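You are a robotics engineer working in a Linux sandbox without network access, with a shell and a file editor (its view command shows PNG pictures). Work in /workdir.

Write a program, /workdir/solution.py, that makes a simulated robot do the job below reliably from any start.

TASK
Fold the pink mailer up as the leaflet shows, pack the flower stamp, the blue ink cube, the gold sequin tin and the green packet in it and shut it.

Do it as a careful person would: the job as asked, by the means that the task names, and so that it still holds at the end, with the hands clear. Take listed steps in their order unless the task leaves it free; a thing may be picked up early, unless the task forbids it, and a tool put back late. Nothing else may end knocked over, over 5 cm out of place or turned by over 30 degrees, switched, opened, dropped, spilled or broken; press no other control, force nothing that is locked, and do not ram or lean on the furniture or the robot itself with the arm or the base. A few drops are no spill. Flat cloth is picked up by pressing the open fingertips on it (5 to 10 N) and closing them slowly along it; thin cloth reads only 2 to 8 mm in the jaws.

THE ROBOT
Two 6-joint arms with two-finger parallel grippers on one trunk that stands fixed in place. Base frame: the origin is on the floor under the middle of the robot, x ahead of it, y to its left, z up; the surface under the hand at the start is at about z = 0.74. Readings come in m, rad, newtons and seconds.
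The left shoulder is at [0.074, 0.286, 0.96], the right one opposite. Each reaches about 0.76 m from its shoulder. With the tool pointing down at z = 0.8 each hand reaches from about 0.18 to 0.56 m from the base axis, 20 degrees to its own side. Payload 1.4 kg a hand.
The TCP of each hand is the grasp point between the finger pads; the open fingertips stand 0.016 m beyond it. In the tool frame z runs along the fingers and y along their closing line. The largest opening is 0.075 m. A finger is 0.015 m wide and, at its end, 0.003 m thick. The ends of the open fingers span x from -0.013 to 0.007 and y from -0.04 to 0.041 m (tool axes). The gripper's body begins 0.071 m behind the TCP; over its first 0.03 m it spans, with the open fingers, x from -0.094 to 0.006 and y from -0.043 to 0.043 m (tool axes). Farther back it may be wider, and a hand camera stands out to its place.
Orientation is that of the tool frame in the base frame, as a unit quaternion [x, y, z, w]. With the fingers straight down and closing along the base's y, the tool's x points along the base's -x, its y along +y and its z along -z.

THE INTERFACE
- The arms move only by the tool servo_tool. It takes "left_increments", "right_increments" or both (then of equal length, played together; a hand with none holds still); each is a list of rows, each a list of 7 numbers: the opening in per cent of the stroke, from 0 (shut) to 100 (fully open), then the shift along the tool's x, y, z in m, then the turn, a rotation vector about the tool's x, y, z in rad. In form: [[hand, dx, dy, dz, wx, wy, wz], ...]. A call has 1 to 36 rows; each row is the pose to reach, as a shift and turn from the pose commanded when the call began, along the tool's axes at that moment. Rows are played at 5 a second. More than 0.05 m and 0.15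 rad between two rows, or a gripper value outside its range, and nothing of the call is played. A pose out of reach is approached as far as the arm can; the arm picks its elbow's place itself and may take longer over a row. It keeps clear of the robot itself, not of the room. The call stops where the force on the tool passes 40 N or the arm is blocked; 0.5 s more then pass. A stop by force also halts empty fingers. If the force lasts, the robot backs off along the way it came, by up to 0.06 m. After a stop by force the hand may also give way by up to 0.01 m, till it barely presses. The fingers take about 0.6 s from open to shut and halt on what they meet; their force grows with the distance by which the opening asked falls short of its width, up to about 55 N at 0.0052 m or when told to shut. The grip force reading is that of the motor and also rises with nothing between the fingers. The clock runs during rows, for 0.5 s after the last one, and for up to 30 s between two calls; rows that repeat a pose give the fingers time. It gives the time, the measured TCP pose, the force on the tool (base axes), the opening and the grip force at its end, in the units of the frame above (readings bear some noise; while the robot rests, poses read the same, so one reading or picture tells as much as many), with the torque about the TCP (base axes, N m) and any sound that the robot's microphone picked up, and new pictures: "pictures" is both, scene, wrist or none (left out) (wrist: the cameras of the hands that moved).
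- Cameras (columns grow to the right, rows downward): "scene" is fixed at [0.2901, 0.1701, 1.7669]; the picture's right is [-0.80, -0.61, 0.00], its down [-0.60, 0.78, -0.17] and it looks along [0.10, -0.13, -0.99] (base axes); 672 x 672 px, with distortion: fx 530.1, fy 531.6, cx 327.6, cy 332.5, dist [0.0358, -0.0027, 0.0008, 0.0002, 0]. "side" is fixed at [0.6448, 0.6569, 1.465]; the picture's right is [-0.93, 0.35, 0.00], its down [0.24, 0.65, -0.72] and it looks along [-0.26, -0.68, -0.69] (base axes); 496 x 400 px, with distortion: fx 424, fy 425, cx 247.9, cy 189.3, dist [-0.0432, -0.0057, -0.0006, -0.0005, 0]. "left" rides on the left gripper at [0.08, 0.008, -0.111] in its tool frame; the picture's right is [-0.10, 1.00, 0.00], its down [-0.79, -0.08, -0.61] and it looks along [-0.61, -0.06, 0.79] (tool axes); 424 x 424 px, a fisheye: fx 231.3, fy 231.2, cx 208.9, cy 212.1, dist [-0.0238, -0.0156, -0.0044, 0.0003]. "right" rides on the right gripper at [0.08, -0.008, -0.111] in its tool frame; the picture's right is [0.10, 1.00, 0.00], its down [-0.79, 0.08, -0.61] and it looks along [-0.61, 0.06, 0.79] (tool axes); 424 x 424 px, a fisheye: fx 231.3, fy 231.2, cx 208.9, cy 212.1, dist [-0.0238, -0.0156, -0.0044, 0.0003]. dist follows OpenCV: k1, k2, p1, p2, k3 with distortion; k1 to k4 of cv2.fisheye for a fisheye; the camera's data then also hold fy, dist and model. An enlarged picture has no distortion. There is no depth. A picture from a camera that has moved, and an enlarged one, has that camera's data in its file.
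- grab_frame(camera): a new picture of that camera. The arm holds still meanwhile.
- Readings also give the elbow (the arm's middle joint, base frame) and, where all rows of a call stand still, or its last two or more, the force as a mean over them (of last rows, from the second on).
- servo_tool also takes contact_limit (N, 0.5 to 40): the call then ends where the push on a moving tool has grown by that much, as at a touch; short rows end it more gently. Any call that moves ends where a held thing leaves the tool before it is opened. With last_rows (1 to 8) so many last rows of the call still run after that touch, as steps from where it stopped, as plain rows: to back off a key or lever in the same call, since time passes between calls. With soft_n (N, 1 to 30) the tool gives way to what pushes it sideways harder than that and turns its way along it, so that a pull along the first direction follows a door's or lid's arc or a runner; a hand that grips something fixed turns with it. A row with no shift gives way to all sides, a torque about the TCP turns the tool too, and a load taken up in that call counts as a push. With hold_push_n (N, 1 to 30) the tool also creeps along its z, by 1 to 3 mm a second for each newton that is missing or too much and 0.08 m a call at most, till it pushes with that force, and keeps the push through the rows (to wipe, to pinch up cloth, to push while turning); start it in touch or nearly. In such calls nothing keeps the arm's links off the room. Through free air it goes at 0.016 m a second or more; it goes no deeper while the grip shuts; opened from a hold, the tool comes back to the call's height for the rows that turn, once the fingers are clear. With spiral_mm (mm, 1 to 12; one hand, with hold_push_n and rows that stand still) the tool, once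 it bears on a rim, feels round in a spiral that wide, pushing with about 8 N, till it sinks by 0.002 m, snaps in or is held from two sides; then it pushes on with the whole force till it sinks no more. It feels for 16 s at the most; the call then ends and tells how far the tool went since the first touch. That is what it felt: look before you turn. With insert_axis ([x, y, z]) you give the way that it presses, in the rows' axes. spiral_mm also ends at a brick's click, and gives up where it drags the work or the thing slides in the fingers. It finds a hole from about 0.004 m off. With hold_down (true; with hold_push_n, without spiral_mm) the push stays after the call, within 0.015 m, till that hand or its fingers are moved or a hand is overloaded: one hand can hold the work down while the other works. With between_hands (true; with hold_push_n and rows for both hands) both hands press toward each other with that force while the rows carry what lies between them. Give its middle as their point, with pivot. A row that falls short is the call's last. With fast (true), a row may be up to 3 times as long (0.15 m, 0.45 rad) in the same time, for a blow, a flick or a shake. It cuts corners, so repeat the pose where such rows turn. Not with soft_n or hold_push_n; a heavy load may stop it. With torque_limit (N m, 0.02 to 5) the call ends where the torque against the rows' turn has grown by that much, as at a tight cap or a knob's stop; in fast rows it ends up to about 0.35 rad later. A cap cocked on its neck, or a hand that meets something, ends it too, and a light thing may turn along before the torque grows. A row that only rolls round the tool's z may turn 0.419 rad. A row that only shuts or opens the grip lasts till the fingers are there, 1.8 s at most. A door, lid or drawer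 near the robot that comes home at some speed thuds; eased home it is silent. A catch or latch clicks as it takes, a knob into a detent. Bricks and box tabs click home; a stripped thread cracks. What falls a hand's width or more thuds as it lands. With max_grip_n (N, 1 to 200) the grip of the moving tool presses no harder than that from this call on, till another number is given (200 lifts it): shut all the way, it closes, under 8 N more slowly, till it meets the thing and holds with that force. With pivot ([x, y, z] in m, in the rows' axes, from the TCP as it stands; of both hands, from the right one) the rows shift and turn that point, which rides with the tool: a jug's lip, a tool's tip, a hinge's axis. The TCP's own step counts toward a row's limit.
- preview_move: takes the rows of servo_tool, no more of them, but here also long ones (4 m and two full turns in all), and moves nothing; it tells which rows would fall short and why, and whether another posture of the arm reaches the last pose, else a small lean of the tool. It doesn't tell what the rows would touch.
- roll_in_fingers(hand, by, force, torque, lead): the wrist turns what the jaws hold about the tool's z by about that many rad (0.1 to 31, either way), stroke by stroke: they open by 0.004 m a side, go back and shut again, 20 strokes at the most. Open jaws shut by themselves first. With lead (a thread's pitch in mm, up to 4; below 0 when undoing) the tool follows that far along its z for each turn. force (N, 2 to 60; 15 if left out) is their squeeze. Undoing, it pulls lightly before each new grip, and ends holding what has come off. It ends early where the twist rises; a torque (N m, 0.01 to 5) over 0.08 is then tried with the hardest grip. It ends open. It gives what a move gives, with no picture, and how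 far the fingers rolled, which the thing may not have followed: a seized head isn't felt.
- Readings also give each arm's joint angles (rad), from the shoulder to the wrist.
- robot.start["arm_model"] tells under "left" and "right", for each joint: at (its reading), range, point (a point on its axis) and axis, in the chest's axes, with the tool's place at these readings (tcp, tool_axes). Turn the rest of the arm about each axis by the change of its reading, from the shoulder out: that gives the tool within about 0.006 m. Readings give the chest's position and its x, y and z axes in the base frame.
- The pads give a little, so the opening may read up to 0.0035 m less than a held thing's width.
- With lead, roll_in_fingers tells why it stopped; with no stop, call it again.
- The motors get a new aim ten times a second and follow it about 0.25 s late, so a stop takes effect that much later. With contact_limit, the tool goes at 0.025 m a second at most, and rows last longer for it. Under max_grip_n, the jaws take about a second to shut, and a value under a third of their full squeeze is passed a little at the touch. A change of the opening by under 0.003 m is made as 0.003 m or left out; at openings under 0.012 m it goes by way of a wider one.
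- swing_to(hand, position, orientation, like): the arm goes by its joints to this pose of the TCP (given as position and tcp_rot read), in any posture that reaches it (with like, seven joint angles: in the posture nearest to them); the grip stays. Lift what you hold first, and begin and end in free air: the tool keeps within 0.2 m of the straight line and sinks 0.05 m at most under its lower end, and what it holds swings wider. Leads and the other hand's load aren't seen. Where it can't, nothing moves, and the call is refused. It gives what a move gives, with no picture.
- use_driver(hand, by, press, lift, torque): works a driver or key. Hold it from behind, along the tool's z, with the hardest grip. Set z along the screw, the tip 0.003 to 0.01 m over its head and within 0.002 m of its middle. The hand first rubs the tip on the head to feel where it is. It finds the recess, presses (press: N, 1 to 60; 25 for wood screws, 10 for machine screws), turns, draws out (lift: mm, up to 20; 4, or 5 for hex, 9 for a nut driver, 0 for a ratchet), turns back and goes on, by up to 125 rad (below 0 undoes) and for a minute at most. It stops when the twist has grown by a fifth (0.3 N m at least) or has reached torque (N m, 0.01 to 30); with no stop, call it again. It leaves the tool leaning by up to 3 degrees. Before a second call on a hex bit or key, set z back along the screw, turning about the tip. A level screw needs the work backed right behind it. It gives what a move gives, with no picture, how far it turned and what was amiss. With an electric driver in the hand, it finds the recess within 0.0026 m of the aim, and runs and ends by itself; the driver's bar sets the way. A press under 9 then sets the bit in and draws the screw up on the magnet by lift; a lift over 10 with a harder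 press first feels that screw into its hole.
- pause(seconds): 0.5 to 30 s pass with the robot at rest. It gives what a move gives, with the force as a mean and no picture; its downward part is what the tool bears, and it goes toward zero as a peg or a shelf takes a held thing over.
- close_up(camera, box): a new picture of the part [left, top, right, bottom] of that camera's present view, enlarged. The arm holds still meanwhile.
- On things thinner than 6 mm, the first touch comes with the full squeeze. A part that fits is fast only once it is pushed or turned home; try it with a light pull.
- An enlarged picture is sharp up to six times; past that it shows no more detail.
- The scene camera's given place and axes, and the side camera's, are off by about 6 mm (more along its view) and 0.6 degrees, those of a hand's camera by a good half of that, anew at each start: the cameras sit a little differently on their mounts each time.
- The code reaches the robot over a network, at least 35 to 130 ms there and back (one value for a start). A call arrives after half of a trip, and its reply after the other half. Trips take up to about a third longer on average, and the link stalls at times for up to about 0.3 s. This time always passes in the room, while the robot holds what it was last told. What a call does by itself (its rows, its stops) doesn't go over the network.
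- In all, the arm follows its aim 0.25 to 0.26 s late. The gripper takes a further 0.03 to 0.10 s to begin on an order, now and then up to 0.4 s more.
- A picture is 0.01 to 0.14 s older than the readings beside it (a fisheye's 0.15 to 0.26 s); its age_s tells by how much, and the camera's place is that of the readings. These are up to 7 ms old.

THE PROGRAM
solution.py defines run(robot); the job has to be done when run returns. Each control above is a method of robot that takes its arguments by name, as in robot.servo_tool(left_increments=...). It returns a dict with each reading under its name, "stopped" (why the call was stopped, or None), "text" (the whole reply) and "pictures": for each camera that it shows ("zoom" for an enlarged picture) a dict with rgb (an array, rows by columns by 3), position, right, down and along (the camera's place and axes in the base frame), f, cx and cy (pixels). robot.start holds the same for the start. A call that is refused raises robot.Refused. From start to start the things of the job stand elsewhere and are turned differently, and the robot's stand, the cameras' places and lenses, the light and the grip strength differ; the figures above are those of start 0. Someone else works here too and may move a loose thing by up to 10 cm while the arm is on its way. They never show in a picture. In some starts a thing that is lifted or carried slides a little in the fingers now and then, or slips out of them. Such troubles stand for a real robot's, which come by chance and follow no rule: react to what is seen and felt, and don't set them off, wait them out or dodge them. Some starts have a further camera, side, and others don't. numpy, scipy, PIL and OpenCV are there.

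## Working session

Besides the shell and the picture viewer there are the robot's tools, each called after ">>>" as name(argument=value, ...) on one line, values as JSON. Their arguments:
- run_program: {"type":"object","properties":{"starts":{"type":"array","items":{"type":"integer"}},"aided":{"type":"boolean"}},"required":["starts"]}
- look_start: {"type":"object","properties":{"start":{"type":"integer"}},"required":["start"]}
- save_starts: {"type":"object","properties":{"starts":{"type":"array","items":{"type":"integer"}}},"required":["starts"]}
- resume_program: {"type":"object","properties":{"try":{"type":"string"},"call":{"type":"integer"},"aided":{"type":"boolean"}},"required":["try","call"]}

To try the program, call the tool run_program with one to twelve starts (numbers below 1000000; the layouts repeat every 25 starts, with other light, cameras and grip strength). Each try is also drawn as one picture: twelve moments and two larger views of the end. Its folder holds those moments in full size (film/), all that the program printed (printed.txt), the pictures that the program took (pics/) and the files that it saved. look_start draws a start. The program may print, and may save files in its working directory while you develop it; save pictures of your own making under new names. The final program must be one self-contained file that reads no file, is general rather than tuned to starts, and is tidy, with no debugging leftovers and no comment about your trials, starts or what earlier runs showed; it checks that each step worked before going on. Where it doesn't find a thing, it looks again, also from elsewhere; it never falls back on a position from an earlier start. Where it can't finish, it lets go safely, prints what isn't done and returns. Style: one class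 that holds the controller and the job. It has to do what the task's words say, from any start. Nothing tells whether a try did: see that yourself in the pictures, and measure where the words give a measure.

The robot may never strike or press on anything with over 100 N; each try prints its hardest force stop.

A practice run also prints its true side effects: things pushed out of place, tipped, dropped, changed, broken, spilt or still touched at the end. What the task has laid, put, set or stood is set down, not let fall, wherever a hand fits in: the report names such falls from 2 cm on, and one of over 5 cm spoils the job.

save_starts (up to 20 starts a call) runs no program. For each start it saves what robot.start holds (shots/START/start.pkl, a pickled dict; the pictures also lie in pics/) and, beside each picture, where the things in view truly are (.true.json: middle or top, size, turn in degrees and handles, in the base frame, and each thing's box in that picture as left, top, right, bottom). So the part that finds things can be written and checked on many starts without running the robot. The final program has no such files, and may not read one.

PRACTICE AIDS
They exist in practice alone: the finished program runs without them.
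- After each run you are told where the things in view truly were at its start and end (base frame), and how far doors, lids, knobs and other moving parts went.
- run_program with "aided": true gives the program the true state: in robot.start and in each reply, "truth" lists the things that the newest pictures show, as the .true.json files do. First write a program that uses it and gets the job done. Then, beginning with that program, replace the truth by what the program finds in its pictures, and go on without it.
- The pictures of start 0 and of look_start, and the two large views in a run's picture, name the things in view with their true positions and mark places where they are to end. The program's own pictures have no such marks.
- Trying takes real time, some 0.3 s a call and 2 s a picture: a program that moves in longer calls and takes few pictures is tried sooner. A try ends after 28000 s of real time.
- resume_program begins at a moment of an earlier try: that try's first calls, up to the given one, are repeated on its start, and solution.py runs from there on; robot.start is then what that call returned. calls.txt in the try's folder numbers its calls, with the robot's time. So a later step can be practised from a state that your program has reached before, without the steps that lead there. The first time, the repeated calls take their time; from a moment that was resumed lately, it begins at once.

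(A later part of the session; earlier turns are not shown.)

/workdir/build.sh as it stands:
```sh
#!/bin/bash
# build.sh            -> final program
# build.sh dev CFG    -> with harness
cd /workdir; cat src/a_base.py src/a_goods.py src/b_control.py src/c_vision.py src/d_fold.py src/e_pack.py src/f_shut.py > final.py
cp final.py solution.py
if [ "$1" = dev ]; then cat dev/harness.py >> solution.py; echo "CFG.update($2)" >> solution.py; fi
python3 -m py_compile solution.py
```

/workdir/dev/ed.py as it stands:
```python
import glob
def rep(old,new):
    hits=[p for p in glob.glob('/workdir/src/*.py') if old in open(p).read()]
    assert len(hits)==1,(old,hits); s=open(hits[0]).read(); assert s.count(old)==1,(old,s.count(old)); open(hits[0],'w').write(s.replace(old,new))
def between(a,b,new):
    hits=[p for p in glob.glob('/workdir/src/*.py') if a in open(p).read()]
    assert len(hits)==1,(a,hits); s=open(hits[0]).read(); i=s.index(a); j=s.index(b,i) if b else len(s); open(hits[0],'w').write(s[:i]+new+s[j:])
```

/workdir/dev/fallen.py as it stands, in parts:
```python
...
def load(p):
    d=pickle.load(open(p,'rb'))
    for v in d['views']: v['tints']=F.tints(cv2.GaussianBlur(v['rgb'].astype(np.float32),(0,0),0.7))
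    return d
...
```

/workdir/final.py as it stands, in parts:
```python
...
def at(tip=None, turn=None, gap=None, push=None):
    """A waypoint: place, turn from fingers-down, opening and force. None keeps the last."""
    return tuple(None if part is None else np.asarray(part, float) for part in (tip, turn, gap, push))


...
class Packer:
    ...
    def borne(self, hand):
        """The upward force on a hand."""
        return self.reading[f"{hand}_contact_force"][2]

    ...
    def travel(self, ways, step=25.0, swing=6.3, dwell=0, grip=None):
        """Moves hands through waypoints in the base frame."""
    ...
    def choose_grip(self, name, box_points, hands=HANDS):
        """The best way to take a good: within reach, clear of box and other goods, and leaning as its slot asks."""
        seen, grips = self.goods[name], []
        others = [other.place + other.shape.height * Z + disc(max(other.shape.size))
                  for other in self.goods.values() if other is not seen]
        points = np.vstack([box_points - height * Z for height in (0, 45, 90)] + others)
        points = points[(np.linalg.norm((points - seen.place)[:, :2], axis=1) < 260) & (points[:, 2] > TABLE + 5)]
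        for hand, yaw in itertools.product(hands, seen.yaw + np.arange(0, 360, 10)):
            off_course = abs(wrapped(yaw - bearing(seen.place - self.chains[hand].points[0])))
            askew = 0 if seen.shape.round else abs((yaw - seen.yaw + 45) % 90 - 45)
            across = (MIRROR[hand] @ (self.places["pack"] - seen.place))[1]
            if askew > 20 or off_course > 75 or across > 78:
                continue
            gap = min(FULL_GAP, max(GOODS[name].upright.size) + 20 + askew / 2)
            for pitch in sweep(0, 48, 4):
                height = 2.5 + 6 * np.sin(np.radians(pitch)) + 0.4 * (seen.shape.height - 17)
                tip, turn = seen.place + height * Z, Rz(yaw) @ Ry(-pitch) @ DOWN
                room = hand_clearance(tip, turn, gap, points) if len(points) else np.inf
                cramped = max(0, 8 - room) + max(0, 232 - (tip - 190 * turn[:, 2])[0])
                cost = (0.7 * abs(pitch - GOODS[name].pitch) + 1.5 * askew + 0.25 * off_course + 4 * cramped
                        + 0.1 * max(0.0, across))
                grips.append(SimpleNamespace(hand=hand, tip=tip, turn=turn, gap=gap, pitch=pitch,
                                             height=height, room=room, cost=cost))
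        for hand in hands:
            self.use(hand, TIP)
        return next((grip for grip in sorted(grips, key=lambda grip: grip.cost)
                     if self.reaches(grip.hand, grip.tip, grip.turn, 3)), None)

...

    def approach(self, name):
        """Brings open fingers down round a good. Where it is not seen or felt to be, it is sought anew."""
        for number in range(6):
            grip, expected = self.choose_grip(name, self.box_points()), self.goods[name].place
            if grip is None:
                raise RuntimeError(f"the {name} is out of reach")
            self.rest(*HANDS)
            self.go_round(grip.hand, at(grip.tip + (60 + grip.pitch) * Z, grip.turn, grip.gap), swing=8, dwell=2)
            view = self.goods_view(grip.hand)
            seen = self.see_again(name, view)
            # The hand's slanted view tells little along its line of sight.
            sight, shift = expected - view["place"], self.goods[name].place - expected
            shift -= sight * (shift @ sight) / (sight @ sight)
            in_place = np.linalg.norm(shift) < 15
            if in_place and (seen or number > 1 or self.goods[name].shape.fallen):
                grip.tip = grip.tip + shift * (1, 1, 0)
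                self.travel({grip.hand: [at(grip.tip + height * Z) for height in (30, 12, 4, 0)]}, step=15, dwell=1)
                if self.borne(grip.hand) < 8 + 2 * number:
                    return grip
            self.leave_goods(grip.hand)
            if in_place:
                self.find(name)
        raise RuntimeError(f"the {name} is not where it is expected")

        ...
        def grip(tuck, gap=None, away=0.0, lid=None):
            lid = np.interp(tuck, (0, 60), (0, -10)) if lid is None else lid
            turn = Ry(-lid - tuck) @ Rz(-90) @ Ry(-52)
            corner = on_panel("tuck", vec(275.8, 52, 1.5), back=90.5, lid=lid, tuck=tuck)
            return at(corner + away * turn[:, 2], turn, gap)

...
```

>>> resume_program(try="135_start5023", call=473)

```text
start 5023: the program ran to its end; ended at 760 s after 0 calls; force stops 0; side effects: none; picture: runs/141_start5023/film.png
truly, at the start (base frame, m): pink mailer middle [0.345, 0.214, 0.741], turned -87.0 degrees; flower stamp middle [0.494, -0.229, 0.757], turned 104.0 degrees; pink mailer inside top [0.349, 0.214, 0.743], turned -87.0 degrees; blue ink cube middle [0.422, -0.239, 0.757], turned 90.0 degrees; gold sequin tin middle [0.348, -0.249, 0.757], turned 98.0 degrees; green packet middle [0.276, -0.259, 0.757], turned 102.0 degrees; pink mailer right outer wall middle [0.352, 0.084, 0.741], turned to 0.0 degrees (shut 90.0, open 0.0); pink mailer right wall top middle [0.354, 0.049, 0.741], turned to 0.0 degrees (shut 90.0, open 0.0); pink mailer right front ear middle [0.26, 0.086, 0.741], turned to -0.0 degrees (shut 90.0, open 0.0); pink mailer right inner wall middle [0.356, 0.015, 0.741], turned to 0.0 degrees (shut 90.0, open 0.0); swap goods board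 middle [0.385, -0.244, 0.744], turned 98.0 degrees; pink mailer right back ear middle [0.443, 0.096, 0.741], turned to 0.0 degrees (shut 90.0, open 0.0); pink mailer front wall middle [0.253, 0.209, 0.741], turned to 0.0 degrees (shut 90.0, open 0.0); pink mailer back wall middle [0.438, 0.219, 0.741], turned to -0.0 degrees (shut 90.0, open 0.0); pink mailer right lid wing middle [0.536, 0.113, 0.741], turned to 0.0 degrees (shut 90.0, open 0.0); pink mailer lid middle [0.529, 0.224, 0.741], turned to -0.0 degrees (shut 90.0, open 0.0)
truly, at the end (base frame, m): pink mailer middle [0.417, 0.065, 0.741], turned -82.0 degrees; flower stamp middle [0.446, 0.106, 0.761], turned 11.0 degrees; pink mailer inside top [0.421, 0.065, 0.743], turned -82.0 degrees; blue ink cube middle [0.463, 0.036, 0.751], turned 98.0 degrees; gold sequin tin middle [0.389, 0.094, 0.751], turned 96.0 degrees; green packet middle [0.276, -0.259, 0.757], turned 102.0 degrees; swap goods board middle [0.385, -0.244, 0.744], turned 98.0 degrees; pink mailer left lid wing middle [0.485, 0.186, 0.861], turned to 1.2 degrees (shut 90.0, open 0.0); pink mailer left wall top middle [0.404, 0.159, 0.804], turned to 91.2 degrees (shut 90.0, open 0.0); pink mailer left outer wall middle [0.403, 0.162, 0.773], turned to 89.6 degrees (shut 90.0, open 0.0); pink mailer left inner wall middle [0.404, 0.155, 0.773], turned to 88.1 degrees (shut 90.0, open 0.0); pink mailer left back ear middle [0.438, 0.164, 0.772], turned to 89.5 degrees (shut 90.0, open 0.0); pink mailer left front ear middle [0.37, 0.154, 0.772], turned to 89.5 degrees (shut 90.0, open 0.0); pink mailer lid middle [0.5, 0.076, 0.86], turned to -20.7 degrees (shut 90.0, open 0.0); pink mailer back wall middle [0.479, 0.073, 0.773], turned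 to 89.3 degrees (shut 90.0, open 0.0); pink mailer tuck flap middle [0.532, 0.081, 0.942], turned to -0.2 degrees (shut 90.0, open 0.0)
truly, parts that move: pink mailer right outer wall turns from 90 (shut) to 0 (open) degrees: 0 at the start, -13 to 90.4 on the way, 89.6 at the end; pink mailer right wall top turns from 90 (shut) to 0 (open) degrees: 0 at the start, -0.3 to 99 on the way, 88 at the end; pink mailer right front ear turns from 90 (shut) to 0 (open) degrees: -0 at the start, -66.1 to 154.1 on the way, 89.5 at the end; pink mailer right inner wall turns from 90 (shut) to 0 (open) degrees: 0 at the start, 0 to 110 on the way, 91.4 at the end; pink mailer right back ear turns from 90 (shut) to 0 (open) degrees: 0 at the start, -70.7 to 145.6 on the way, 89.5 at the end; pink mailer front wall turns from 90 (shut) to 0 (open) degrees: 0 at the start, 0 to 157.2 on the way, 90 at the end; pink mailer back wall turns from 90 (shut) to 0 (open) degrees: -0 at the start, -0.1 to 92.2 on the way, 89.3 at the end; pink mailer right lid wing turns from 90 (shut) to 0 (open) degrees: 0 at the start, 0 to 0.3 on the way, 0.2 at the end
right_position: [0.27, -0.2617, 0.7738]
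right_tcp_rot: [-0.106, 0.989, -0.005, 0.106]
right_contact_force: [0.2, 0.5, 0.1]
right_torque: [0.0, 0.02, 0.02]
right_finger_gap: 0.0749
right_grasp_force: 0.1
right_joint angles: [0.208, 0.14, 0.0, 2.609, 0.182, 1.602, -0.01]
right_elbow: [0.116, -0.2881, 1.2208]
right hand out of reach, approached as far as the arm can: row 7 (row 7: the arm would meet the robot's body; short by 0.003 m and 0.0 rad)
right joints allow a turn about the tool's z of: [0.0, -1.745]
chest position: [0.0001, -0.0001, 0.9602]
chest axes: [[1.0, 0.0, 0.0], [0.0, 1.0, 0.0], [0.0, 0.0, 1.0]]
[[-148.  173.]
 [ -88.  118.]
 [   0.    0.]
 [   2.  175.]
 [ -88.   88.]
 [   2.  178.]
 [-118.  118.]]
```

```bash
cd /workdir && ./build.sh
```

```text
(no output)
```

View /workdir/v/a.png

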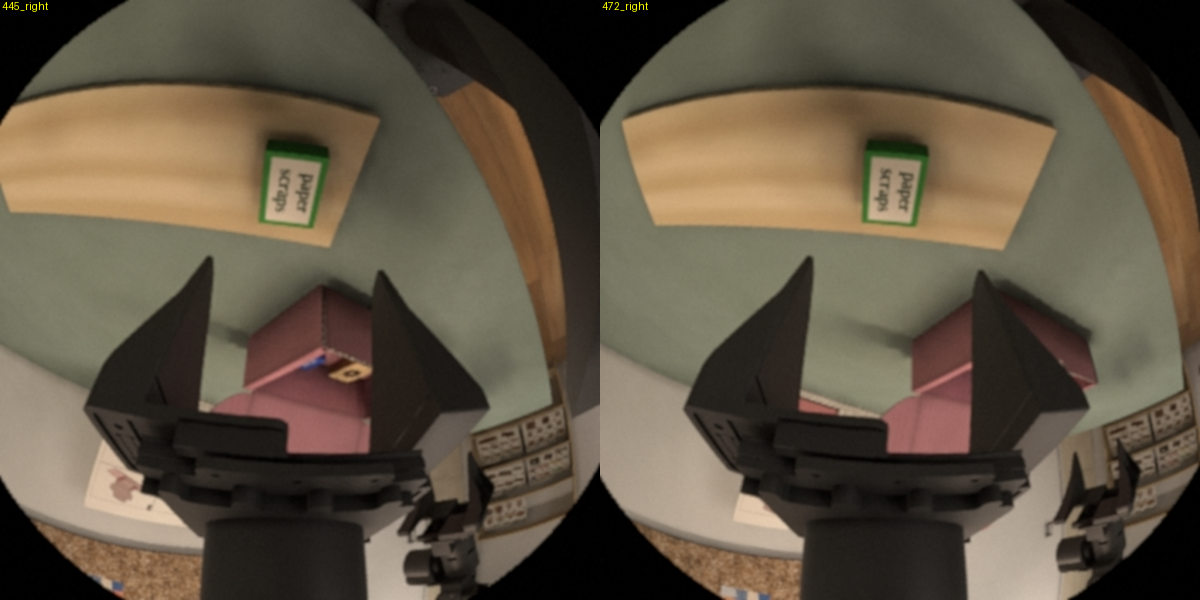

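```bash
cd /workdir && cat > solution.py <<'E'
import numpy as np
from scipy.spatial.transform import Rotation as R
def run(robot):
    r=robot.swing_to(hand="left",position=[0.30,0.40,0.98],orientation=[0,1,0,0])
    r=robot.swing_to(hand="right",position=[0.38,-0.22,0.86],orientation=[0,1,0,0])
    p0=np.array([0.38,-0.22,0.86]); A=np.diag([-1.,1,-1])
    def ok(tip,T):
        tcp=tip/1000-0.016*T[:,2]; rv=R.from_matrix(A.T@T).as_rotvec()
        rows=[[100,*(A.T@(tcp+[0.06,0,0.06]-p0)),*rv],[100,*(A.T@(tcp-p0)),*rv]]
        return "every row" in robot.preview_move(right_increments=rows)["text"]
    for y in (-140,-200,-260,-330):
        for yaw in (-45,0,45):
            out=[]
            for pitch in (0,8,16,28,40):
                T=R.from_euler('ZY',[yaw,-pitch],degrees=True).as_matrix()@A
                lo,hi=170,426
                for _ in range(6):
                    m=(lo+hi)/2
                    if ok(np.array([m,y,748.]),T): hi=m
                    else: lo=m
                out.append('%d:%d(%d)'%(pitch,hi,hi-190*T[0,2]))
            print(y,yaw,' '.join(out))
E
```

```text
(no output)
```

>>> run_program(starts=[23], aided=true)

```text
start 23: the program ran to its end; ended at 18 s after 362 calls; force stops 0; side effects: none; picture: runs/142_start23/film.png
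truly, at the start (base frame, m): pink mailer middle [0.345, 0.214, 0.741], turned -87.0 degrees; flower stamp middle [0.494, -0.229, 0.757], turned 104.0 degrees; pink mailer inside top [0.349, 0.214, 0.743], turned -87.0 degrees; blue ink cube middle [0.422, -0.239, 0.757], turned 90.0 degrees; gold sequin tin middle [0.348, -0.249, 0.757], turned 98.0 degrees; green packet middle [0.276, -0.259, 0.757], turned 102.0 degrees; pink mailer right front ear middle [0.26, 0.086, 0.741], turned to -0.0 degrees (shut 90.0, open 0.0); pink mailer right outer wall middle [0.352, 0.084, 0.741], turned to 0.0 degrees (shut 90.0, open 0.0); pink mailer right wall top middle [0.354, 0.049, 0.741], turned to 0.0 degrees (shut 90.0, open 0.0); pink mailer right inner wall middle [0.356, 0.015, 0.741], turned to 0.0 degrees (shut 90.0, open 0.0); pink mailer front wall middle [0.253, 0.209, 0.741], turned to 0.0 degrees (shut 90.0, open 0.0); swap goods board middle [0.385, -0.244, 0.744], turned 98.0 degrees; pink mailer right back ear middle [0.443, 0.096, 0.741], turned to 0.0 degrees (shut 90.0, open 0.0); pink mailer back wall middle [0.438, 0.219, 0.741], turned to -0.0 degrees (shut 90.0, open 0.0); pink mailer left front ear middle [0.247, 0.331, 0.741], turned to -0.0 degrees (shut 90.0, open 0.0); pink mailer right lid wing middle [0.536, 0.113, 0.741], turned to 0.0 degrees (shut 90.0, open 0.0)
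truly, at the end (base frame, m): pink mailer middle [0.345, 0.214, 0.741], turned -87.0 degrees; flower stamp middle [0.494, -0.229, 0.757], turned 104.0 degrees; pink mailer inside top [0.349, 0.214, 0.743], turned -87.0 degrees; blue ink cube middle [0.422, -0.239, 0.757], turned 90.0 degrees; gold sequin tin middle [0.348, -0.249, 0.757], turned 98.0 degrees; green packet middle [0.276, -0.259, 0.757], turned 102.0 degrees; swap goods board middle [0.385, -0.244, 0.744], turned 98.0 degrees; pink mailer left inner wall middle [0.334, 0.412, 0.741], turned to 0.0 degrees (shut 90.0, open 0.0); pink mailer left wall top middle [0.336, 0.378, 0.741], turned to 0.0 degrees (shut 90.0, open 0.0); pink mailer left outer wall middle [0.338, 0.343, 0.741], turned to 0.0 degrees (shut 90.0, open 0.0); pink mailer left front ear middle [0.247, 0.331, 0.741], turned to -0.0 degrees (shut 90.0, open 0.0); pink mailer right inner wall middle [0.356, 0.015, 0.741], turned to 0.0 degrees (shut 90.0, open 0.0); pink mailer left back ear middle [0.43, 0.341, 0.741], turned to 0.0 degrees (shut 90.0, open 0.0); pink mailer right wall top middle [0.354, 0.049, 0.741], turned to 0.0 degrees (shut 90.0, open 0.0); pink mailer front wall middle [0.253, 0.209, 0.741], turned to 0.0 degrees (shut 90.0, open 0.0); pink mailer right outer wall middle [0.352, 0.084, 0.741], turned to 0.0 degrees (shut 90.0, open 0.0)
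truly, parts that move: pink mailer right front ear turns from 90 (shut) to 0 (open) degrees: -0 at the start, -0 to -0 on the way, -0 at the end; pink mailer right outer wall turns from 90 (shut) to 0 (open) degrees: 0 at the start, 0 to 0 on the way, 0 at the end; pink mailer right wall top turns from 90 (shut) to 0 (open) degrees: 0 at the start, 0 to 0 on the way, 0 at the end; pink mailer right inner wall turns from 90 (shut) to 0 (open) degrees: 0 at the start, 0 to 0 on the way, 0 at the end; pink mailer front wall turns from 90 (shut) to 0 (open) degrees: 0 at the start, 0 to 0 on the way, 0 at the end; pink mailer right back ear turns from 90 (shut) to 0 (open) degrees: 0 at the start, 0 to 0 on the way, 0 at the end; pink mailer back wall turns from 90 (shut) to 0 (open) degrees: -0 at the start, -0 to -0 on the way, -0 at the end; pink mailer left front ear turns from 90 (shut) to 0 (open) degrees: -0 at the start, -0 to -0 on the way, -0 at the end
-140 -45 0:210(210) 8:246(227) 16:274(236) 28:286(222) 40:294(207)
-140 0 0:174(174) 8:270(243) 16:302(249) 28:318(228) 40:330(207)
-140 45 0:214(214) 8:238(219) 16:262(224) 28:274(210) 40:282(195)
-200 -45 0:210(210) 8:246(227) 16:274(236) 28:286(222) 40:294(207)
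-200 0 0:190(190) 8:270(243) 16:302(249) 28:318(228) 40:330(207)
-200 45 0:214(214) 8:238(219) 16:262(224) 28:274(210) 40:282(195)
-260 -45 0:210(210) 8:246(227) 16:274(236) 28:286(222) 40:294(207)
-260 0 0:202(202) 8:270(243) 16:302(249) 28:318(228) 40:330(207)
-260 45 0:214(214) 8:238(219) 16:262(224) 28:274(210) 40:282(195)
-330 -45 0:210(210) 8:246(227) 16:274(236) 28:286(222) 40:294(207)
-330 0 0:202(202) 8:270(243) 16:302(249) 28:318(228) 40:330(207)
-330 45 0:214(214) 8:238(219) 16:262(224) 28:270(206) 40:274(187)
```

```bash
cd /workdir && ./build.sh
```

```text
(no output)
```

```bash
cd /workdir && python3 - <<'E'
import json,glob,numpy as np
for k in range(25):
    f=[p for p in glob.glob(f'shots/{k}/**/*scene*.true.json',recursive=True)][0]
    d=json.load(open(f)); d=d if isinstance(d,list) else d.get('things',d)
    for t in d:
        if t['name'] in('flower stamp','blue ink cube','gold sequin tin','green packet') and t['centre'][0]<0.37:
            print(k,t['name'],t['centre'][:2],t['yaw'])
E
for r in runs/134_* runs/139_* runs/121_* runs/118_*; do grep -h "carry r" $r/log.txt | python3 -c "
import sys,re
L=list(sys.stdin); o=[]
for l in L[::2]:
    q=[int(x) for x in re.search(r'q=\[([^\]]*)\]',l).group(1).split()]
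    if q[2]>122: o.append((180-q[1]-q[2]-q[3],q[2],l.split()[1]))
if o: print('$r',o)"; done
```

```text
0 gold sequin tin [0.35, -0.189] 35.0
0 green packet [0.308, -0.13] 39.0
1 gold sequin tin [0.32, -0.274] 62.0
1 green packet [0.255, -0.239] 66.0
2 flower stamp [0.366, -0.232] -55.0
4 flower stamp [0.313, -0.145] -92.0
13 gold sequin tin [0.328, -0.229] 88.0
13 green packet [0.255, -0.226] 92.0
14 green packet [0.35, -0.22] 80.0
20 gold sequin tin [0.335, -0.201] 34.0
20 green packet [0.294, -0.14] 38.0
21 flower stamp [0.259, -0.343] -11.0
21 blue ink cube [0.28, -0.273] -25.0
21 gold sequin tin [0.302, -0.202] -17.0
21 green packet [0.323, -0.132] -13.0
23 gold sequin tin [0.348, -0.249] 98.0
23 green packet [0.276, -0.259] 102.0
runs/134_start4000 [(24, 128, 't=516.8'), (33, 147, 't=569.2'), (12, 127, 't=613.9'), (12, 131, 't=656.1')]
runs/134_start4002 [(43, 160, 't=485.4'), (45, 143, 't=528.0')]
runs/134_start4003 [(36, 150, 't=503.6'), (36, 133, 't=547.9')]
runs/134_start4005 [(37, 123, 't=523.9'), (37, 123, 't=571.5'), (38, 125, 't=622.1')]
runs/134_start4006 [(25, 145, 't=493.4'), (30, 136, 't=534.7')]
runs/134_start4013 [(38, 130, 't=500.9'), (36, 145, 't=553.9'), (14, 139, 't=595.2'), (3, 143, 't=636.6')]
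runs/134_start4021 [(11, 151, 't=604.1'), (12, 159, 't=645.5'), (19, 146, 't=686.5'), (14, 132, 't=729.9'), (16, 143, 't=765.6')]
runs/139_start5020 [(26, 136, 't=522.7'), (37, 154, 't=577.7'), (14, 134, 't=676.8'), (15, 137, 't=721.2')]
runs/139_start5022 [(41, 141, 't=480.7'), (40, 139, 't=523.8')]
runs/139_start5023 [(40, 125, 't=509.4'), (40, 126, 't=559.6'), (38, 144, 't=614.2'), (15, 136, 't=655.3'), (11, 149, 't=697.9')]
runs/139_start6020 [(26, 135, 't=503.0'), (38, 155, 't=556.4'), (15, 135, 't=598.9'), (16, 137, 't=642.2')]
runs/139_start6022 [(42, 140, 't=503.6'), (40, 139, 't=560.9')]
runs/139_start6023 [(40, 126, 't=521.6'), (39, 143, 't=564.4'), (16, 136, 't=605.3'), (7, 145, 't=647.9')]
runs/121_start3000 [(26, 123, 't=490.1'), (34, 138, 't=544.1')]
runs/121_start3001 [(42, 141, 't=506.7'), (31, 149, 't=552.0'), (18, 147, 't=596.0'), (11, 155, 't=639.6'), (19, 134, 't=681.2')]
runs/121_start3006 [(25, 144, 't=507.4'), (30, 135, 't=562.3')]
runs/121_start3009 [(28, 140, 't=501.5'), (37, 132, 't=556.5')]
runs/121_start3021 [(7, 147, 't=491.0'), (12, 158, 't=533.1'), (19, 146, 't=574.6'), (15, 132, 't=615.3')]
runs/121_start3022 [(41, 141, 't=497.1'), (40, 139, 't=552.7')]
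runs/121_start3023 [(40, 125, 't=501.8'), (38, 143, 't=556.6'), (16, 135, 't=598.5'), (11, 149, 't=641.1')]
runs/121_start3024 [(29, 149, 't=483.1'), (38, 141, 't=535.4')]
runs/118_start2004 [(18, 145, 't=504.4'), (28, 138, 't=549.7')]
runs/118_start2007 [(36, 125, 't=533.4')]
runs/118_start2012 [(39, 152, 't=489.9'), (37, 133, 't=543.6')]
runs/118_start2013 [(38, 130, 't=498.6'), (35, 145, 't=553.1'), (13, 138, 't=596.5'), (2, 143, 't=639.7')]
runs/118_start2014 [(14, 133, 't=638.6')]
runs/118_start2019 [(38, 134, 't=481.6'), (39, 129, 't=522.9')]
runs/118_start2020 [(25, 135, 't=492.7'), (25, 136, 't=529.2'), (36, 152, 't=571.0'), (15, 134, 't=612.1'), (15, 137, 't=655.0')]
```

```bash
cd /workdir && python3 - <<'E'
exec(open('/workdir/dev/ed.py').read())
rep('''                cramped = max(0, 8 - room) + max(0, 232 - (tip - 190 * turn[:, 2])[0])
''','''                off_trunk = (tip - 190 * turn[:, 2])[0] - np.interp(pitch, (0, 16, 28), (245, 254, 234))
                cramped = max(0, 8 - room) + max(0, -off_trunk)
''')
rep('''                self.travel({grip.hand: [at(grip.tip + height * Z) for height in (30, 12, 4, 0)]}, step=15, dwell=1)
                if self.borne(grip.hand) < 8 + 2 * number:
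                    return grip
''','''                if self.lower_round(grip, 8 + 2 * number):
                    return grip
''')
rep('''    def approach(self, name):
''','''    def lower_round(self, grip, most):
        """Lowers open fingers round a good in two stages; tells whether they got there without landing on it."""
        for heights in ((30, 16, 9), (4, 0)):
            self.travel({grip.hand: [at(grip.tip + height * Z) for height in heights]}, step=15, dwell=1)
            if self.borne(grip.hand) > most:
                return False
        return True

    def approach(self, name):
''')
E
./build.sh && awk 'length>120' final.py | wc -l && cp -r src src_143 && cmp final.py solution.py && diff runs/135_start5001/solution.py solution.py
```

```text
0
1191a1192
>         from_trunk = np.clip(self.box_place()[2] - 6, 0, 20)
1193c1194
<         self.bear_on("right", vec(-95, 15, 3), Rx(-25) @ Rz(-90), 37, 24)
---
>         self.bear_on("right", vec(-95, 15 + from_trunk / 3, 3), Rz(from_trunk) @ Rx(-25) @ Rz(-90), 37, 24)
1578c1579,1580
<                 cramped = max(0, 8 - room) + max(0, 232 - (tip - 190 * turn[:, 2])[0])
---
>                 off_trunk = (tip - 190 * turn[:, 2])[0] - np.interp(pitch, (0, 16, 28), (245, 254, 234))
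>                 cramped = max(0, 8 - room) + max(0, -off_trunk)
1600a1603,1610
>     def lower_round(self, grip, most):
>         """Lowers open fingers round a good in two stages; tells whether they got there without landing on it."""
>         for heights in ((30, 16, 9), (4, 0)):
>             self.travel({grip.hand: [at(grip.tip + height * Z) for height in heights]}, step=15, dwell=1)
>             if self.borne(grip.hand) > most:
>                 return False
>         return True
> 
1617,1618c1627
<                 self.travel({grip.hand: [at(grip.tip + height * Z) for height in (30, 12, 4, 0)]}, step=15, dwell=1)
<                 if self.borne(grip.hand) < 8 + 2 * number:
---
>                 if self.lower_round(grip, 8 + 2 * number):
```

>>> run_program(starts=[7000,7001,7002,7004,7006,7009,7013,7020,7021,7022,7023,7024])

```text
start 7000: the program ran to its end; ended at 839 s after 523 calls; force stops 0; side effects: none; picture: runs/143_start7000/film.png
truly, at the start (base frame, m): pink mailer middle [0.308, 0.145, 0.741], turned -109.0 degrees; flower stamp middle [0.435, -0.31, 0.757], turned 41.0 degrees; pink mailer inside top [0.312, 0.144, 0.743], turned -109.0 degrees; blue ink cube middle [0.393, -0.25, 0.757], turned 27.0 degrees; gold sequin tin middle [0.35, -0.189, 0.757], turned 35.0 degrees; green packet middle [0.308, -0.13, 0.757], turned 39.0 degrees; swap goods board middle [0.372, -0.22, 0.744], turned 35.0 degrees; pink mailer right outer wall middle [0.265, 0.023, 0.741], turned to 0.0 degrees (shut 90.0, open 0.0); pink mailer right wall top middle [0.254, -0.01, 0.741], turned to 0.0 degrees (shut 90.0, open 0.0); pink mailer right front ear middle [0.181, 0.06, 0.741], turned to -0.0 degrees (shut 90.0, open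 0.0); pink mailer right inner wall middle [0.242, -0.043, 0.741], turned to 0.0 degrees (shut 90.0, open 0.0); pink mailer right back ear middle [0.354, -0.001, 0.741], turned to 0.0 degrees (shut 90.0, open 0.0); pink mailer right lid wing middle [0.447, -0.02, 0.741], turned to 0.0 degrees (shut 90.0, open 0.0); pink mailer front wall middle [0.22, 0.176, 0.741], turned to 0.0 degrees (shut 90.0, open 0.0); pink mailer back wall middle [0.396, 0.115, 0.741], turned to -0.0 degrees (shut 90.0, open 0.0); pink mailer lid middle [0.482, 0.084, 0.741], turned to -0.0 degrees (shut 90.0, open 0.0)
truly, at the end (base frame, m): pink mailer middle [0.422, 0.069, 0.741], turned -84.0 degrees; flower stamp middle [0.451, 0.105, 0.751], turned 6.0 degrees; pink mailer inside top [0.426, 0.07, 0.743], turned -84.0 degrees; blue ink cube middle [0.466, 0.037, 0.751], turned 5.0 degrees; gold sequin tin middle [0.397, 0.1, 0.751], turned 20.0 degrees; green packet middle [0.407, 0.032, 0.751], turned 4.0 degrees; pink mailer left wall top middle [0.413, 0.164, 0.805], turned to 90.3 degrees (shut 90.0, open 0.0); pink mailer left outer wall middle [0.412, 0.167, 0.773], turned to 89.6 degrees (shut 90.0, open 0.0); pink mailer right wall top middle [0.432, -0.025, 0.805], turned to 88.0 degrees (shut 90.0, open 0.0); pink mailer left front ear middle [0.378, 0.161, 0.772], turned to 89.5 degrees (shut 90.0, open 0.0); pink mailer left lid wing middle [0.414, 0.156, 0.779], turned to 89.3 degrees (shut 90.0, open 0.0); pink mailer left inner wall middle [0.413, 0.16, 0.773], turned to 89.0 degrees (shut 90.0, open 0.0); pink mailer left back ear middle [0.446, 0.167, 0.771], turned to 89.5 degrees (shut 90.0, open 0.0); pink mailer right outer wall middle [0.432, -0.029, 0.773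], turned to 89.6 degrees (shut 90.0, open 0.0); pink mailer right lid wing middle [0.432, -0.017, 0.779], turned to 89.2 degrees (shut 90.0, open 0.0); pink mailer right front ear middle [0.398, -0.029, 0.772], turned to 89.5 degrees (shut 90.0, open 0.0)
truly, parts that move: pink mailer right outer wall turns from 90 (shut) to 0 (open) degrees: 0 at the start, -11.5 to 90.4 on the way, 89.6 at the end; pink mailer right wall top turns from 90 (shut) to 0 (open) degrees: 0 at the start, -0.4 to 99.1 on the way, 88 at the end; pink mailer right front ear turns from 90 (shut) to 0 (open) degrees: -0 at the start, -60.9 to 154.6 on the way, 89.5 at the end; pink mailer right inner wall turns from 90 (shut) to 0 (open) degrees: 0 at the start, 0 to 110.1 on the way, 91.3 at the end; pink mailer right back ear turns from 90 (shut) to 0 (open) degrees: 0 at the start, -68.8 to 147.1 on the way, 89.5 at the end; pink mailer right lid wing turns from 90 (shut) to 0 (open) degrees: 0 at the start, 0 to 152.6 on the way, 89.2 at the end; pink mailer front wall turns from 90 (shut) to 0 (open) degrees: 0 at the start, 0 to 155.7 on the way, 89.6 at the end; pink mailer back wall turns from 90 (shut) to 0 (open) degrees: -0 at the start, -0.1 to 92.2 on the way, 89.2 at the end
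The mailer is folded, packed and shut.

start 7001: the program ran to its end; ended at 869 s after 549 calls; force stops 1, the hardest at 40 N; side effects: none; picture: runs/143_start7001/film.png
truly, at the start (base frame, m): pink mailer middle [0.326, 0.139, 0.741], turned -107.0 degrees; flower stamp middle [0.449, -0.343, 0.757], turned 68.0 degrees; pink mailer inside top [0.33, 0.138, 0.743], turned -107.0 degrees; blue ink cube middle [0.385, -0.309, 0.757], turned 54.0 degrees; gold sequin tin middle [0.32, -0.274, 0.757], turned 62.0 degrees; green packet middle [0.255, -0.239, 0.757], turned 66.0 degrees; pink mailer right outer wall middle [0.287, 0.015, 0.741], turned to 0.0 degrees (shut 90.0, open 0.0); pink mailer right wall top middle [0.277, -0.018, 0.741], turned to 0.0 degrees (shut 90.0, open 0.0); pink mailer right inner wall middle [0.267, -0.051, 0.741], turned to 0.0 degrees (shut 90.0, open 0.0); swap goods board middle [0.352, -0.291, 0.744], turned 62.0 degrees; pink mailer right front ear middle [0.202, 0.049, 0.741], turned to -0.0 degrees (shut 90.0, open 0.0); pink mailer right back ear middle [0.377, -0.005, 0.741], turned to 0.0 degrees (shut 90.0, open 0.0); pink mailer front wall middle [0.237, 0.167, 0.741], turned to 0.0 degrees (shut 90.0, open 0.0); pink mailer back wall middle [0.415, 0.111, 0.741], turned to -0.0 degrees (shut 90.0, open 0.0); pink mailer right lid wing middle [0.47, -0.021, 0.741], turned to 0.0 degrees (shut 90.0, open 0.0); pink mailer lid middle [0.502, 0.084, 0.741], turned to -0.0 degrees (shut 90.0, open 0.0)
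truly, at the end (base frame, m): pink mailer middle [0.419, 0.075, 0.741], turned -83.0 degrees; flower stamp middle [0.451, 0.113, 0.751], turned 98.0 degrees; pink mailer inside top [0.423, 0.075, 0.743], turned -83.0 degrees; blue ink cube middle [0.464, 0.049, 0.751], turned 97.0 degrees; gold sequin tin middle [0.388, 0.105, 0.751], turned 66.0 degrees; green packet middle [0.392, 0.037, 0.751], turned 97.0 degrees; pink mailer right wall top middle [0.431, -0.02, 0.805], turned to 87.7 degrees (shut 90.0, open 0.0); pink mailer left wall top middle [0.407, 0.169, 0.805], turned to 90.0 degrees (shut 90.0, open 0.0); pink mailer right outer wall middle [0.431, -0.023, 0.773], turned to 89.6 degrees (shut 90.0, open 0.0); pink mailer left outer wall middle [0.406, 0.172, 0.773], turned to 89.6 degrees (shut 90.0, open 0.0); pink mailer right front ear middle [0.397, -0.024, 0.772], turned to 89.5 degrees (shut 90.0, open 0.0); pink mailer right lid wing middle [0.431, -0.012, 0.779], turned to 89.1 degrees (shut 90.0, open 0.0); pink mailer right inner wall middle [0.431, -0.016, 0.774], turned to 91.7 degrees (shut 90.0, open 0.0); pink mailer left inner wall middle [0.407, 0.165, 0.774], turned to 89.4 degrees (shut 90.0, open 0.0); pink mailer left front ear middle [0.373, 0.165, 0.772], turned to 89.5 degrees (shut 90.0, open 0.0); pink mailer left lid wing middle [0.409, 0.161, 0.779], turned to 91.4 degrees (shut 90.0, open 0.0)
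truly, parts that move: pink mailer right outer wall turns from 90 (shut) to 0 (open) degrees: 0 at the start, -11.5 to 90.4 on the way, 89.6 at the end; pink mailer right wall top turns from 90 (shut) to 0 (open) degrees: 0 at the start, -0.3 to 98.1 on the way, 87.7 at the end; pink mailer right inner wall turns from 90 (shut) to 0 (open) degrees: 0 at the start, 0 to 110 on the way, 91.7 at the end; pink mailer right front ear turns from 90 (shut) to 0 (open) degrees: -0 at the start, -65.1 to 156.3 on the way, 89.5 at the end; pink mailer right back ear turns from 90 (shut) to 0 (open) degrees: 0 at the start, -68.9 to 148.5 on the way, 89.6 at the end; pink mailer front wall turns from 90 (shut) to 0 (open) degrees: 0 at the start, 0 to 156.9 on the way, 89.7 at the end; pink mailer back wall turns from 90 (shut) to 0 (open) degrees: -0 at the start, -0.1 to 92.2 on the way, 89.3 at the end; pink mailer right lid wing turns from 90 (shut) to 0 (open) degrees: 0 at the start, 0 to 151.3 on the way, 89.1 at the end
Trouble with the back wall: stopped in row 2 (right hand): the force on the tool passed its limit at 40 N (the readings are from after the stop); the commanded pose is now the measured one.
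The mailer is folded, packed and shut.

start 7002: the program ran to its end; ended at 841 s after 521 calls; force stops 0; side effects: none; picture: runs/143_start7002/film.png
truly, at the start (base frame, m): pink mailer middle [0.369, 0.15, 0.741], turned -109.0 degrees; flower stamp middle [0.366, -0.232, 0.757], turned -55.0 degrees; pink mailer inside top [0.373, 0.149, 0.743], turned -109.0 degrees; blue ink cube middle [0.43, -0.197, 0.757], turned -69.0 degrees; gold sequin tin middle [0.495, -0.161, 0.757], turned -61.0 degrees; green packet middle [0.559, -0.126, 0.757], turned -57.0 degrees; swap goods board middle [0.462, -0.179, 0.744], turned -61.0 degrees; pink mailer right front ear middle [0.243, 0.064, 0.741], turned to -0.0 degrees (shut 90.0, open 0.0); pink mailer right inner wall middle [0.305, -0.038, 0.741], turned to 0.0 degrees (shut 90.0, open 0.0); pink mailer right outer wall middle [0.327, 0.027, 0.741], turned to 0.0 degrees (shut 90.0, open 0.0); pink mailer right wall top middle [0.316, -0.006, 0.741], turned to 0.0 degrees (shut 90.0, open 0.0); pink mailer front wall middle [0.281, 0.18, 0.741], turned to 0.0 degrees (shut 90.0, open 0.0); pink mailer right back ear middle [0.416, 0.005, 0.741], turned to 0.0 degrees (shut 90.0, open 0.0); pink mailer right lid wing middle [0.509, -0.014, 0.741], turned to 0.0 degrees (shut 90.0, open 0.0); pink mailer back wall middle [0.457, 0.12, 0.741], turned to -0.0 degrees (shut 90.0, open 0.0); pink mailer left front ear middle [0.321, 0.296, 0.741], turned to -0.0 degrees (shut 90.0, open 0.0)
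truly, at the end (base frame, m): pink mailer middle [0.43, 0.074, 0.741], turned -83.0 degrees; flower stamp middle [0.459, 0.112, 0.751], turned -83.0 degrees; pink mailer inside top [0.433, 0.074, 0.743], turned -83.0 degrees; blue ink cube middle [0.474, 0.045, 0.751], turned -83.0 degrees; gold sequin tin middle [0.397, 0.105, 0.751], turned -74.0 degrees; green packet middle [0.398, 0.034, 0.751], turned -83.0 degrees; pink mailer left wall top middle [0.418, 0.168, 0.805], turned to 90.0 degrees (shut 90.0, open 0.0); pink mailer left outer wall middle [0.418, 0.171, 0.773], turned to 89.6 degrees (shut 90.0, open 0.0); pink mailer left front ear middle [0.384, 0.164, 0.772], turned to 89.5 degrees (shut 90.0, open 0.0); pink mailer left lid wing middle [0.42, 0.16, 0.779], turned to 90.2 degrees (shut 90.0, open 0.0); pink mailer left inner wall middle [0.419, 0.164, 0.773], turned to 89.3 degrees (shut 90.0, open 0.0); pink mailer right wall top middle [0.441, -0.021, 0.805], turned to 87.6 degrees (shut 90.0, open 0.0); pink mailer left back ear middle [0.452, 0.172, 0.771], turned to 89.6 degrees (shut 90.0, open 0.0); swap goods board middle [0.463, -0.179, 0.744], turned -61.0 degrees; pink mailer right outer wall middle [0.441, -0.024, 0.773], turned to 89.6 degrees (shut 90.0, open 0.0); pink mailer right front ear middle [0.407, -0.025, 0.772], turned to 89.5 degrees (shut 90.0, open 0.0)
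truly, parts that move: pink mailer right front ear turns from 90 (shut) to 0 (open) degrees: -0 at the start, -71.4 to 153.2 on the way, 89.5 at the end; pink mailer right inner wall turns from 90 (shut) to 0 (open) degrees: 0 at the start, 0 to 111 on the way, 91.8 at the end; pink mailer right outer wall turns from 90 (shut) to 0 (open) degrees: 0 at the start, -13.8 to 90.4 on the way, 89.6 at the end; pink mailer right wall top turns from 90 (shut) to 0 (open) degrees: 0 at the start, -0.3 to 99.4 on the way, 87.6 at the end; pink mailer front wall turns from 90 (shut) to 0 (open) degrees: 0 at the start, 0 to 158.9 on the way, 89.6 at the end; pink mailer right back ear turns from 90 (shut) to 0 (open) degrees: 0 at the start, -67.3 to 147.4 on the way, 89.5 at the end; pink mailer right lid wing turns from 90 (shut) to 0 (open) degrees: 0 at the start, -0.7 to 150.4 on the way, 89.1 at the end; pink mailer back wall turns from 90 (shut) to 0 (open) degrees: -0 at the start, -0.1 to 92.2 on the way, 89.4 at the end
The mailer is folded, packed and shut.

start 7004: the program ran to its end; ended at 871 s after 545 calls; force stops 0; side effects: none; picture: runs/143_start7004/film.png
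truly, at the start (base frame, m): pink mailer middle [0.418, 0.217, 0.741], turned -103.0 degrees; flower stamp middle [0.312, -0.145, 0.757], turned -92.0 degrees; pink mailer inside top [0.421, 0.216, 0.743], turned -103.0 degrees; blue ink cube middle [0.385, -0.155, 0.757], turned -106.0 degrees; gold sequin tin middle [0.458, -0.165, 0.757], turned -98.0 degrees; green packet middle [0.53, -0.175, 0.757], turned -94.0 degrees; swap goods board middle [0.421, -0.16, 0.744], turned -98.0 degrees; pink mailer right front ear middle [0.301, 0.117, 0.741], turned to -0.0 degrees (shut 90.0, open 0.0); pink mailer front wall middle [0.327, 0.237, 0.741], turned to 0.0 degrees (shut 90.0, open 0.0); pink mailer right outer wall middle [0.389, 0.09, 0.741], turned to 0.0 degrees (shut 90.0, open 0.0); pink mailer right wall top middle [0.382, 0.056, 0.741], turned to 0.0 degrees (shut 90.0, open 0.0); pink mailer right inner wall middle [0.374, 0.023, 0.741], turned to 0.0 degrees (shut 90.0, open 0.0); pink mailer right back ear middle [0.48, 0.078, 0.741], turned to 0.0 degrees (shut 90.0, open 0.0); pink mailer back wall middle [0.509, 0.197, 0.741], turned to -0.0 degrees (shut 90.0, open 0.0); pink mailer left front ear middle [0.355, 0.356, 0.741], turned to -0.0 degrees (shut 90.0, open 0.0); pink mailer left outer wall middle [0.446, 0.344, 0.741], turned to 0.0 degrees (shut 90.0, open 0.0)
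truly, at the end (base frame, m): pink mailer middle [0.434, 0.07, 0.741], turned -85.0 degrees; flower stamp middle [0.463, 0.107, 0.751], turned -176.0 degrees; pink mailer inside top [0.438, 0.07, 0.743], turned -85.0 degrees; blue ink cube middle [0.476, 0.038, 0.751], turned -86.0 degrees; gold sequin tin middle [0.413, 0.104, 0.751], turned -95.0 degrees; green packet middle [0.41, 0.032, 0.751], turned -85.0 degrees; pink mailer left wall top middle [0.426, 0.165, 0.804], turned to 90.6 degrees (shut 90.0, open 0.0); pink mailer left outer wall middle [0.426, 0.168, 0.773], turned to 89.6 degrees (shut 90.0, open 0.0); pink mailer left front ear middle [0.392, 0.162, 0.772], turned to 89.5 degrees (shut 90.0, open 0.0); pink mailer right wall top middle [0.442, -0.025, 0.805], turned to 88.0 degrees (shut 90.0, open 0.0); pink mailer left lid wing middle [0.427, 0.157, 0.779], turned to 89.5 degrees (shut 90.0, open 0.0); pink mailer left inner wall middle [0.426, 0.161, 0.773], turned to 88.8 degrees (shut 90.0, open 0.0); swap goods board middle [0.421, -0.16, 0.744], turned -98.0 degrees; pink mailer left back ear middle [0.46, 0.168, 0.771], turned to 89.6 degrees (shut 90.0, open 0.0); pink mailer right outer wall middle [0.442, -0.028, 0.773], turned to 89.6 degrees (shut 90.0, open 0.0); pink mailer right lid wing middle [0.442, -0.017, 0.779], turned to 89.1 degrees (shut 90.0, open 0.0)
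truly, parts that move: pink mailer right front ear turns from 90 (shut) to 0 (open) degrees: -0 at the start, -60.4 to 153.2 on the way, 89.5 at the end; pink mailer front wall turns from 90 (shut) to 0 (open) degrees: 0 at the start, 0 to 155.5 on the way, 89.7 at the end; pink mailer right outer wall turns from 90 (shut) to 0 (open) degrees: 0 at the start, -13.3 to 90.4 on the way, 89.6 at the end; pink mailer right wall top turns from 90 (shut) to 0 (open) degrees: 0 at the start, -0.2 to 98.8 on the way, 88 at the end; pink mailer right inner wall turns from 90 (shut) to 0 (open) degrees: 0 at the start, 0 to 109.8 on the way, 91.4 at the end; pink mailer right back ear turns from 90 (shut) to 0 (open) degrees: 0 at the start, -61.9 to 146.9 on the way, 89.5 at the end; pink mailer back wall turns from 90 (shut) to 0 (open) degrees: -0 at the start, -0.1 to 92.2 on the way, 89.2 at the end; pink mailer left front ear turns from 90 (shut) to 0 (open) degrees: -0 at the start, -60.4 to 156.7 on the way, 89.5 at the end
The mailer is folded, packed and shut.

start 7006: the program ran to its end; ended at 845 s after 527 calls; force stops 0; side effects: none; picture: runs/143_start7006/film.png
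truly, at the start (base frame, m): pink mailer middle [0.415, 0.061, 0.741], turned -68.0 degrees; flower stamp middle [0.378, -0.246, 0.757], turned -126.0 degrees; pink mailer inside top [0.418, 0.062, 0.743], turned -68.0 degrees; blue ink cube middle [0.433, -0.294, 0.757], turned -140.0 degrees; gold sequin tin middle [0.488, -0.343, 0.757], turned -132.0 degrees; green packet middle [0.543, -0.392, 0.757], turned -128.0 degrees; pink mailer front wall middle [0.329, 0.026, 0.741], turned to 0.0 degrees (shut 90.0, open 0.0); pink mailer left front ear middle [0.284, 0.14, 0.741], turned to -0.0 degrees (shut 90.0, open 0.0); pink mailer right front ear middle [0.375, -0.087, 0.741], turned to -0.0 degrees (shut 90.0, open 0.0); pink mailer left outer wall middle [0.366, 0.181, 0.741], turned to 0.0 degrees (shut 90.0, open 0.0); swap goods board middle [0.461, -0.319, 0.744], turned -132.0 degrees; pink mailer right outer wall middle [0.463, -0.06, 0.741], turned to 0.0 degrees (shut 90.0, open 0.0); pink mailer left wall top middle [0.353, 0.214, 0.741], turned to 0.0 degrees (shut 90.0, open 0.0); pink mailer right wall top middle [0.476, -0.092, 0.741], turned to 0.0 degrees (shut 90.0, open 0.0); pink mailer left inner wall middle [0.34, 0.245, 0.741], turned to 0.0 degrees (shut 90.0, open 0.0); pink mailer back wall middle [0.501, 0.096, 0.741], turned to -0.0 degrees (shut 90.0, open 0.0)
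truly, at the end (base frame, m): pink mailer middle [0.425, 0.074, 0.741], turned -82.0 degrees; pink mailer inside top [0.429, 0.075, 0.743], turned -82.0 degrees; gold sequin tin middle [0.394, 0.102, 0.751], turned -119.0 degrees; green packet middle [0.398, 0.033, 0.751], turned -80.0 degrees; pink mailer left wall top middle [0.411, 0.169, 0.804], turned to 90.6 degrees (shut 90.0, open 0.0); pink mailer left outer wall middle [0.411, 0.172, 0.773], turned to 89.6 degrees (shut 90.0, open 0.0); pink mailer right wall top middle [0.438, -0.02, 0.805], turned to 87.4 degrees (shut 90.0, open 0.0); pink mailer left front ear middle [0.377, 0.164, 0.772], turned to 89.5 degrees (shut 90.0, open 0.0); pink mailer left lid wing middle [0.413, 0.161, 0.779], turned to 89.9 degrees (shut 90.0, open 0.0); pink mailer left inner wall middle [0.412, 0.165, 0.773], turned to 88.8 degrees (shut 90.0, open 0.0); pink mailer left back ear middle [0.444, 0.173, 0.771], turned to 89.6 degrees (shut 90.0, open 0.0); pink mailer right outer wall middle [0.439, -0.023, 0.773], turned to 89.6 degrees (shut 90.0, open 0.0); pink mailer right front ear middle [0.404, -0.025, 0.772], turned to 89.5 degrees (shut 90.0, open 0.0); pink mailer right lid wing middle [0.438, -0.012, 0.779], turned to 89.5 degrees (shut 90.0, open 0.0); pink mailer right inner wall middle [0.438, -0.016, 0.774], turned to 92.0 degrees (shut 90.0, open 0.0); pink mailer right back ear middle [0.472, -0.015, 0.771], turned to 89.5 degrees (shut 90.0, open 0.0)
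truly, parts that move: pink mailer front wall turns from 90 (shut) to 0 (open) degrees: 0 at the start, -0.5 to 156.4 on the way, 89.4 at the end; pink mailer left front ear turns from 90 (shut) to 0 (open) degrees: -0 at the start, -63.3 to 155.8 on the way, 89.5 at the end; pink mailer right front ear turns from 90 (shut) to 0 (open) degrees: -0 at the start, -63.3 to 155.9 on the way, 89.5 at the end; pink mailer left outer wall turns from 90 (shut) to 0 (open) degrees: 0 at the start, 0 to 90.4 on the way, 89.6 at the end; pink mailer right outer wall turns from 90 (shut) to 0 (open) degrees: 0 at the start, -12.1 to 90.4 on the way, 89.6 at the end; pink mailer left wall top turns from 90 (shut) to 0 (open) degrees: 0 at the start, 0 to 98.2 on the way, 90.6 at the end; pink mailer right wall top turns from 90 (shut) to 0 (open) degrees: 0 at the start, -0.3 to 99.3 on the way, 87.4 at the end; pink mailer left inner wall turns from 90 (shut) to 0 (open) degrees: 0 at the start, 0 to 109.1 on the way, 88.8 at the end
The mailer is folded, packed and shut.

start 7009: the program ran to its end; ended at 827 s after 534 calls; force stops 0; side effects: none; picture: runs/143_start7009/film.png
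truly, at the start (base frame, m): pink mailer middle [0.374, 0.173, 0.741], turned -92.0 degrees; flower stamp middle [0.409, -0.306, 0.757], turned -50.0 degrees; pink mailer inside top [0.378, 0.173, 0.743], turned -92.0 degrees; blue ink cube middle [0.469, -0.265, 0.757], turned -64.0 degrees; gold sequin tin middle [0.53, -0.224, 0.757], turned -56.0 degrees; green packet middle [0.591, -0.183, 0.757], turned -52.0 degrees; pink mailer right front ear middle [0.279, 0.054, 0.741], turned to -0.0 degrees (shut 90.0, open 0.0); pink mailer right outer wall middle [0.37, 0.043, 0.741], turned to 0.0 degrees (shut 90.0, open 0.0); pink mailer front wall middle [0.282, 0.176, 0.741], turned to 0.0 degrees (shut 90.0, open 0.0); pink mailer right wall top middle [0.369, 0.008, 0.741], turned to 0.0 degrees (shut 90.0, open 0.0); pink mailer right inner wall middle [0.368, -0.026, 0.741], turned to 0.0 degrees (shut 90.0, open 0.0); pink mailer right back ear middle [0.462, 0.048, 0.741], turned to 0.0 degrees (shut 90.0, open 0.0); pink mailer back wall middle [0.468, 0.17, 0.741], turned to -0.0 degrees (shut 90.0, open 0.0); pink mailer left front ear middle [0.287, 0.298, 0.741], turned to -0.0 degrees (shut 90.0, open 0.0); pink mailer left outer wall middle [0.379, 0.303, 0.741], turned to 0.0 degrees (shut 90.0, open 0.0); pink mailer right lid wing middle [0.556, 0.057, 0.741], turned to 0.0 degrees (shut 90.0, open 0.0)
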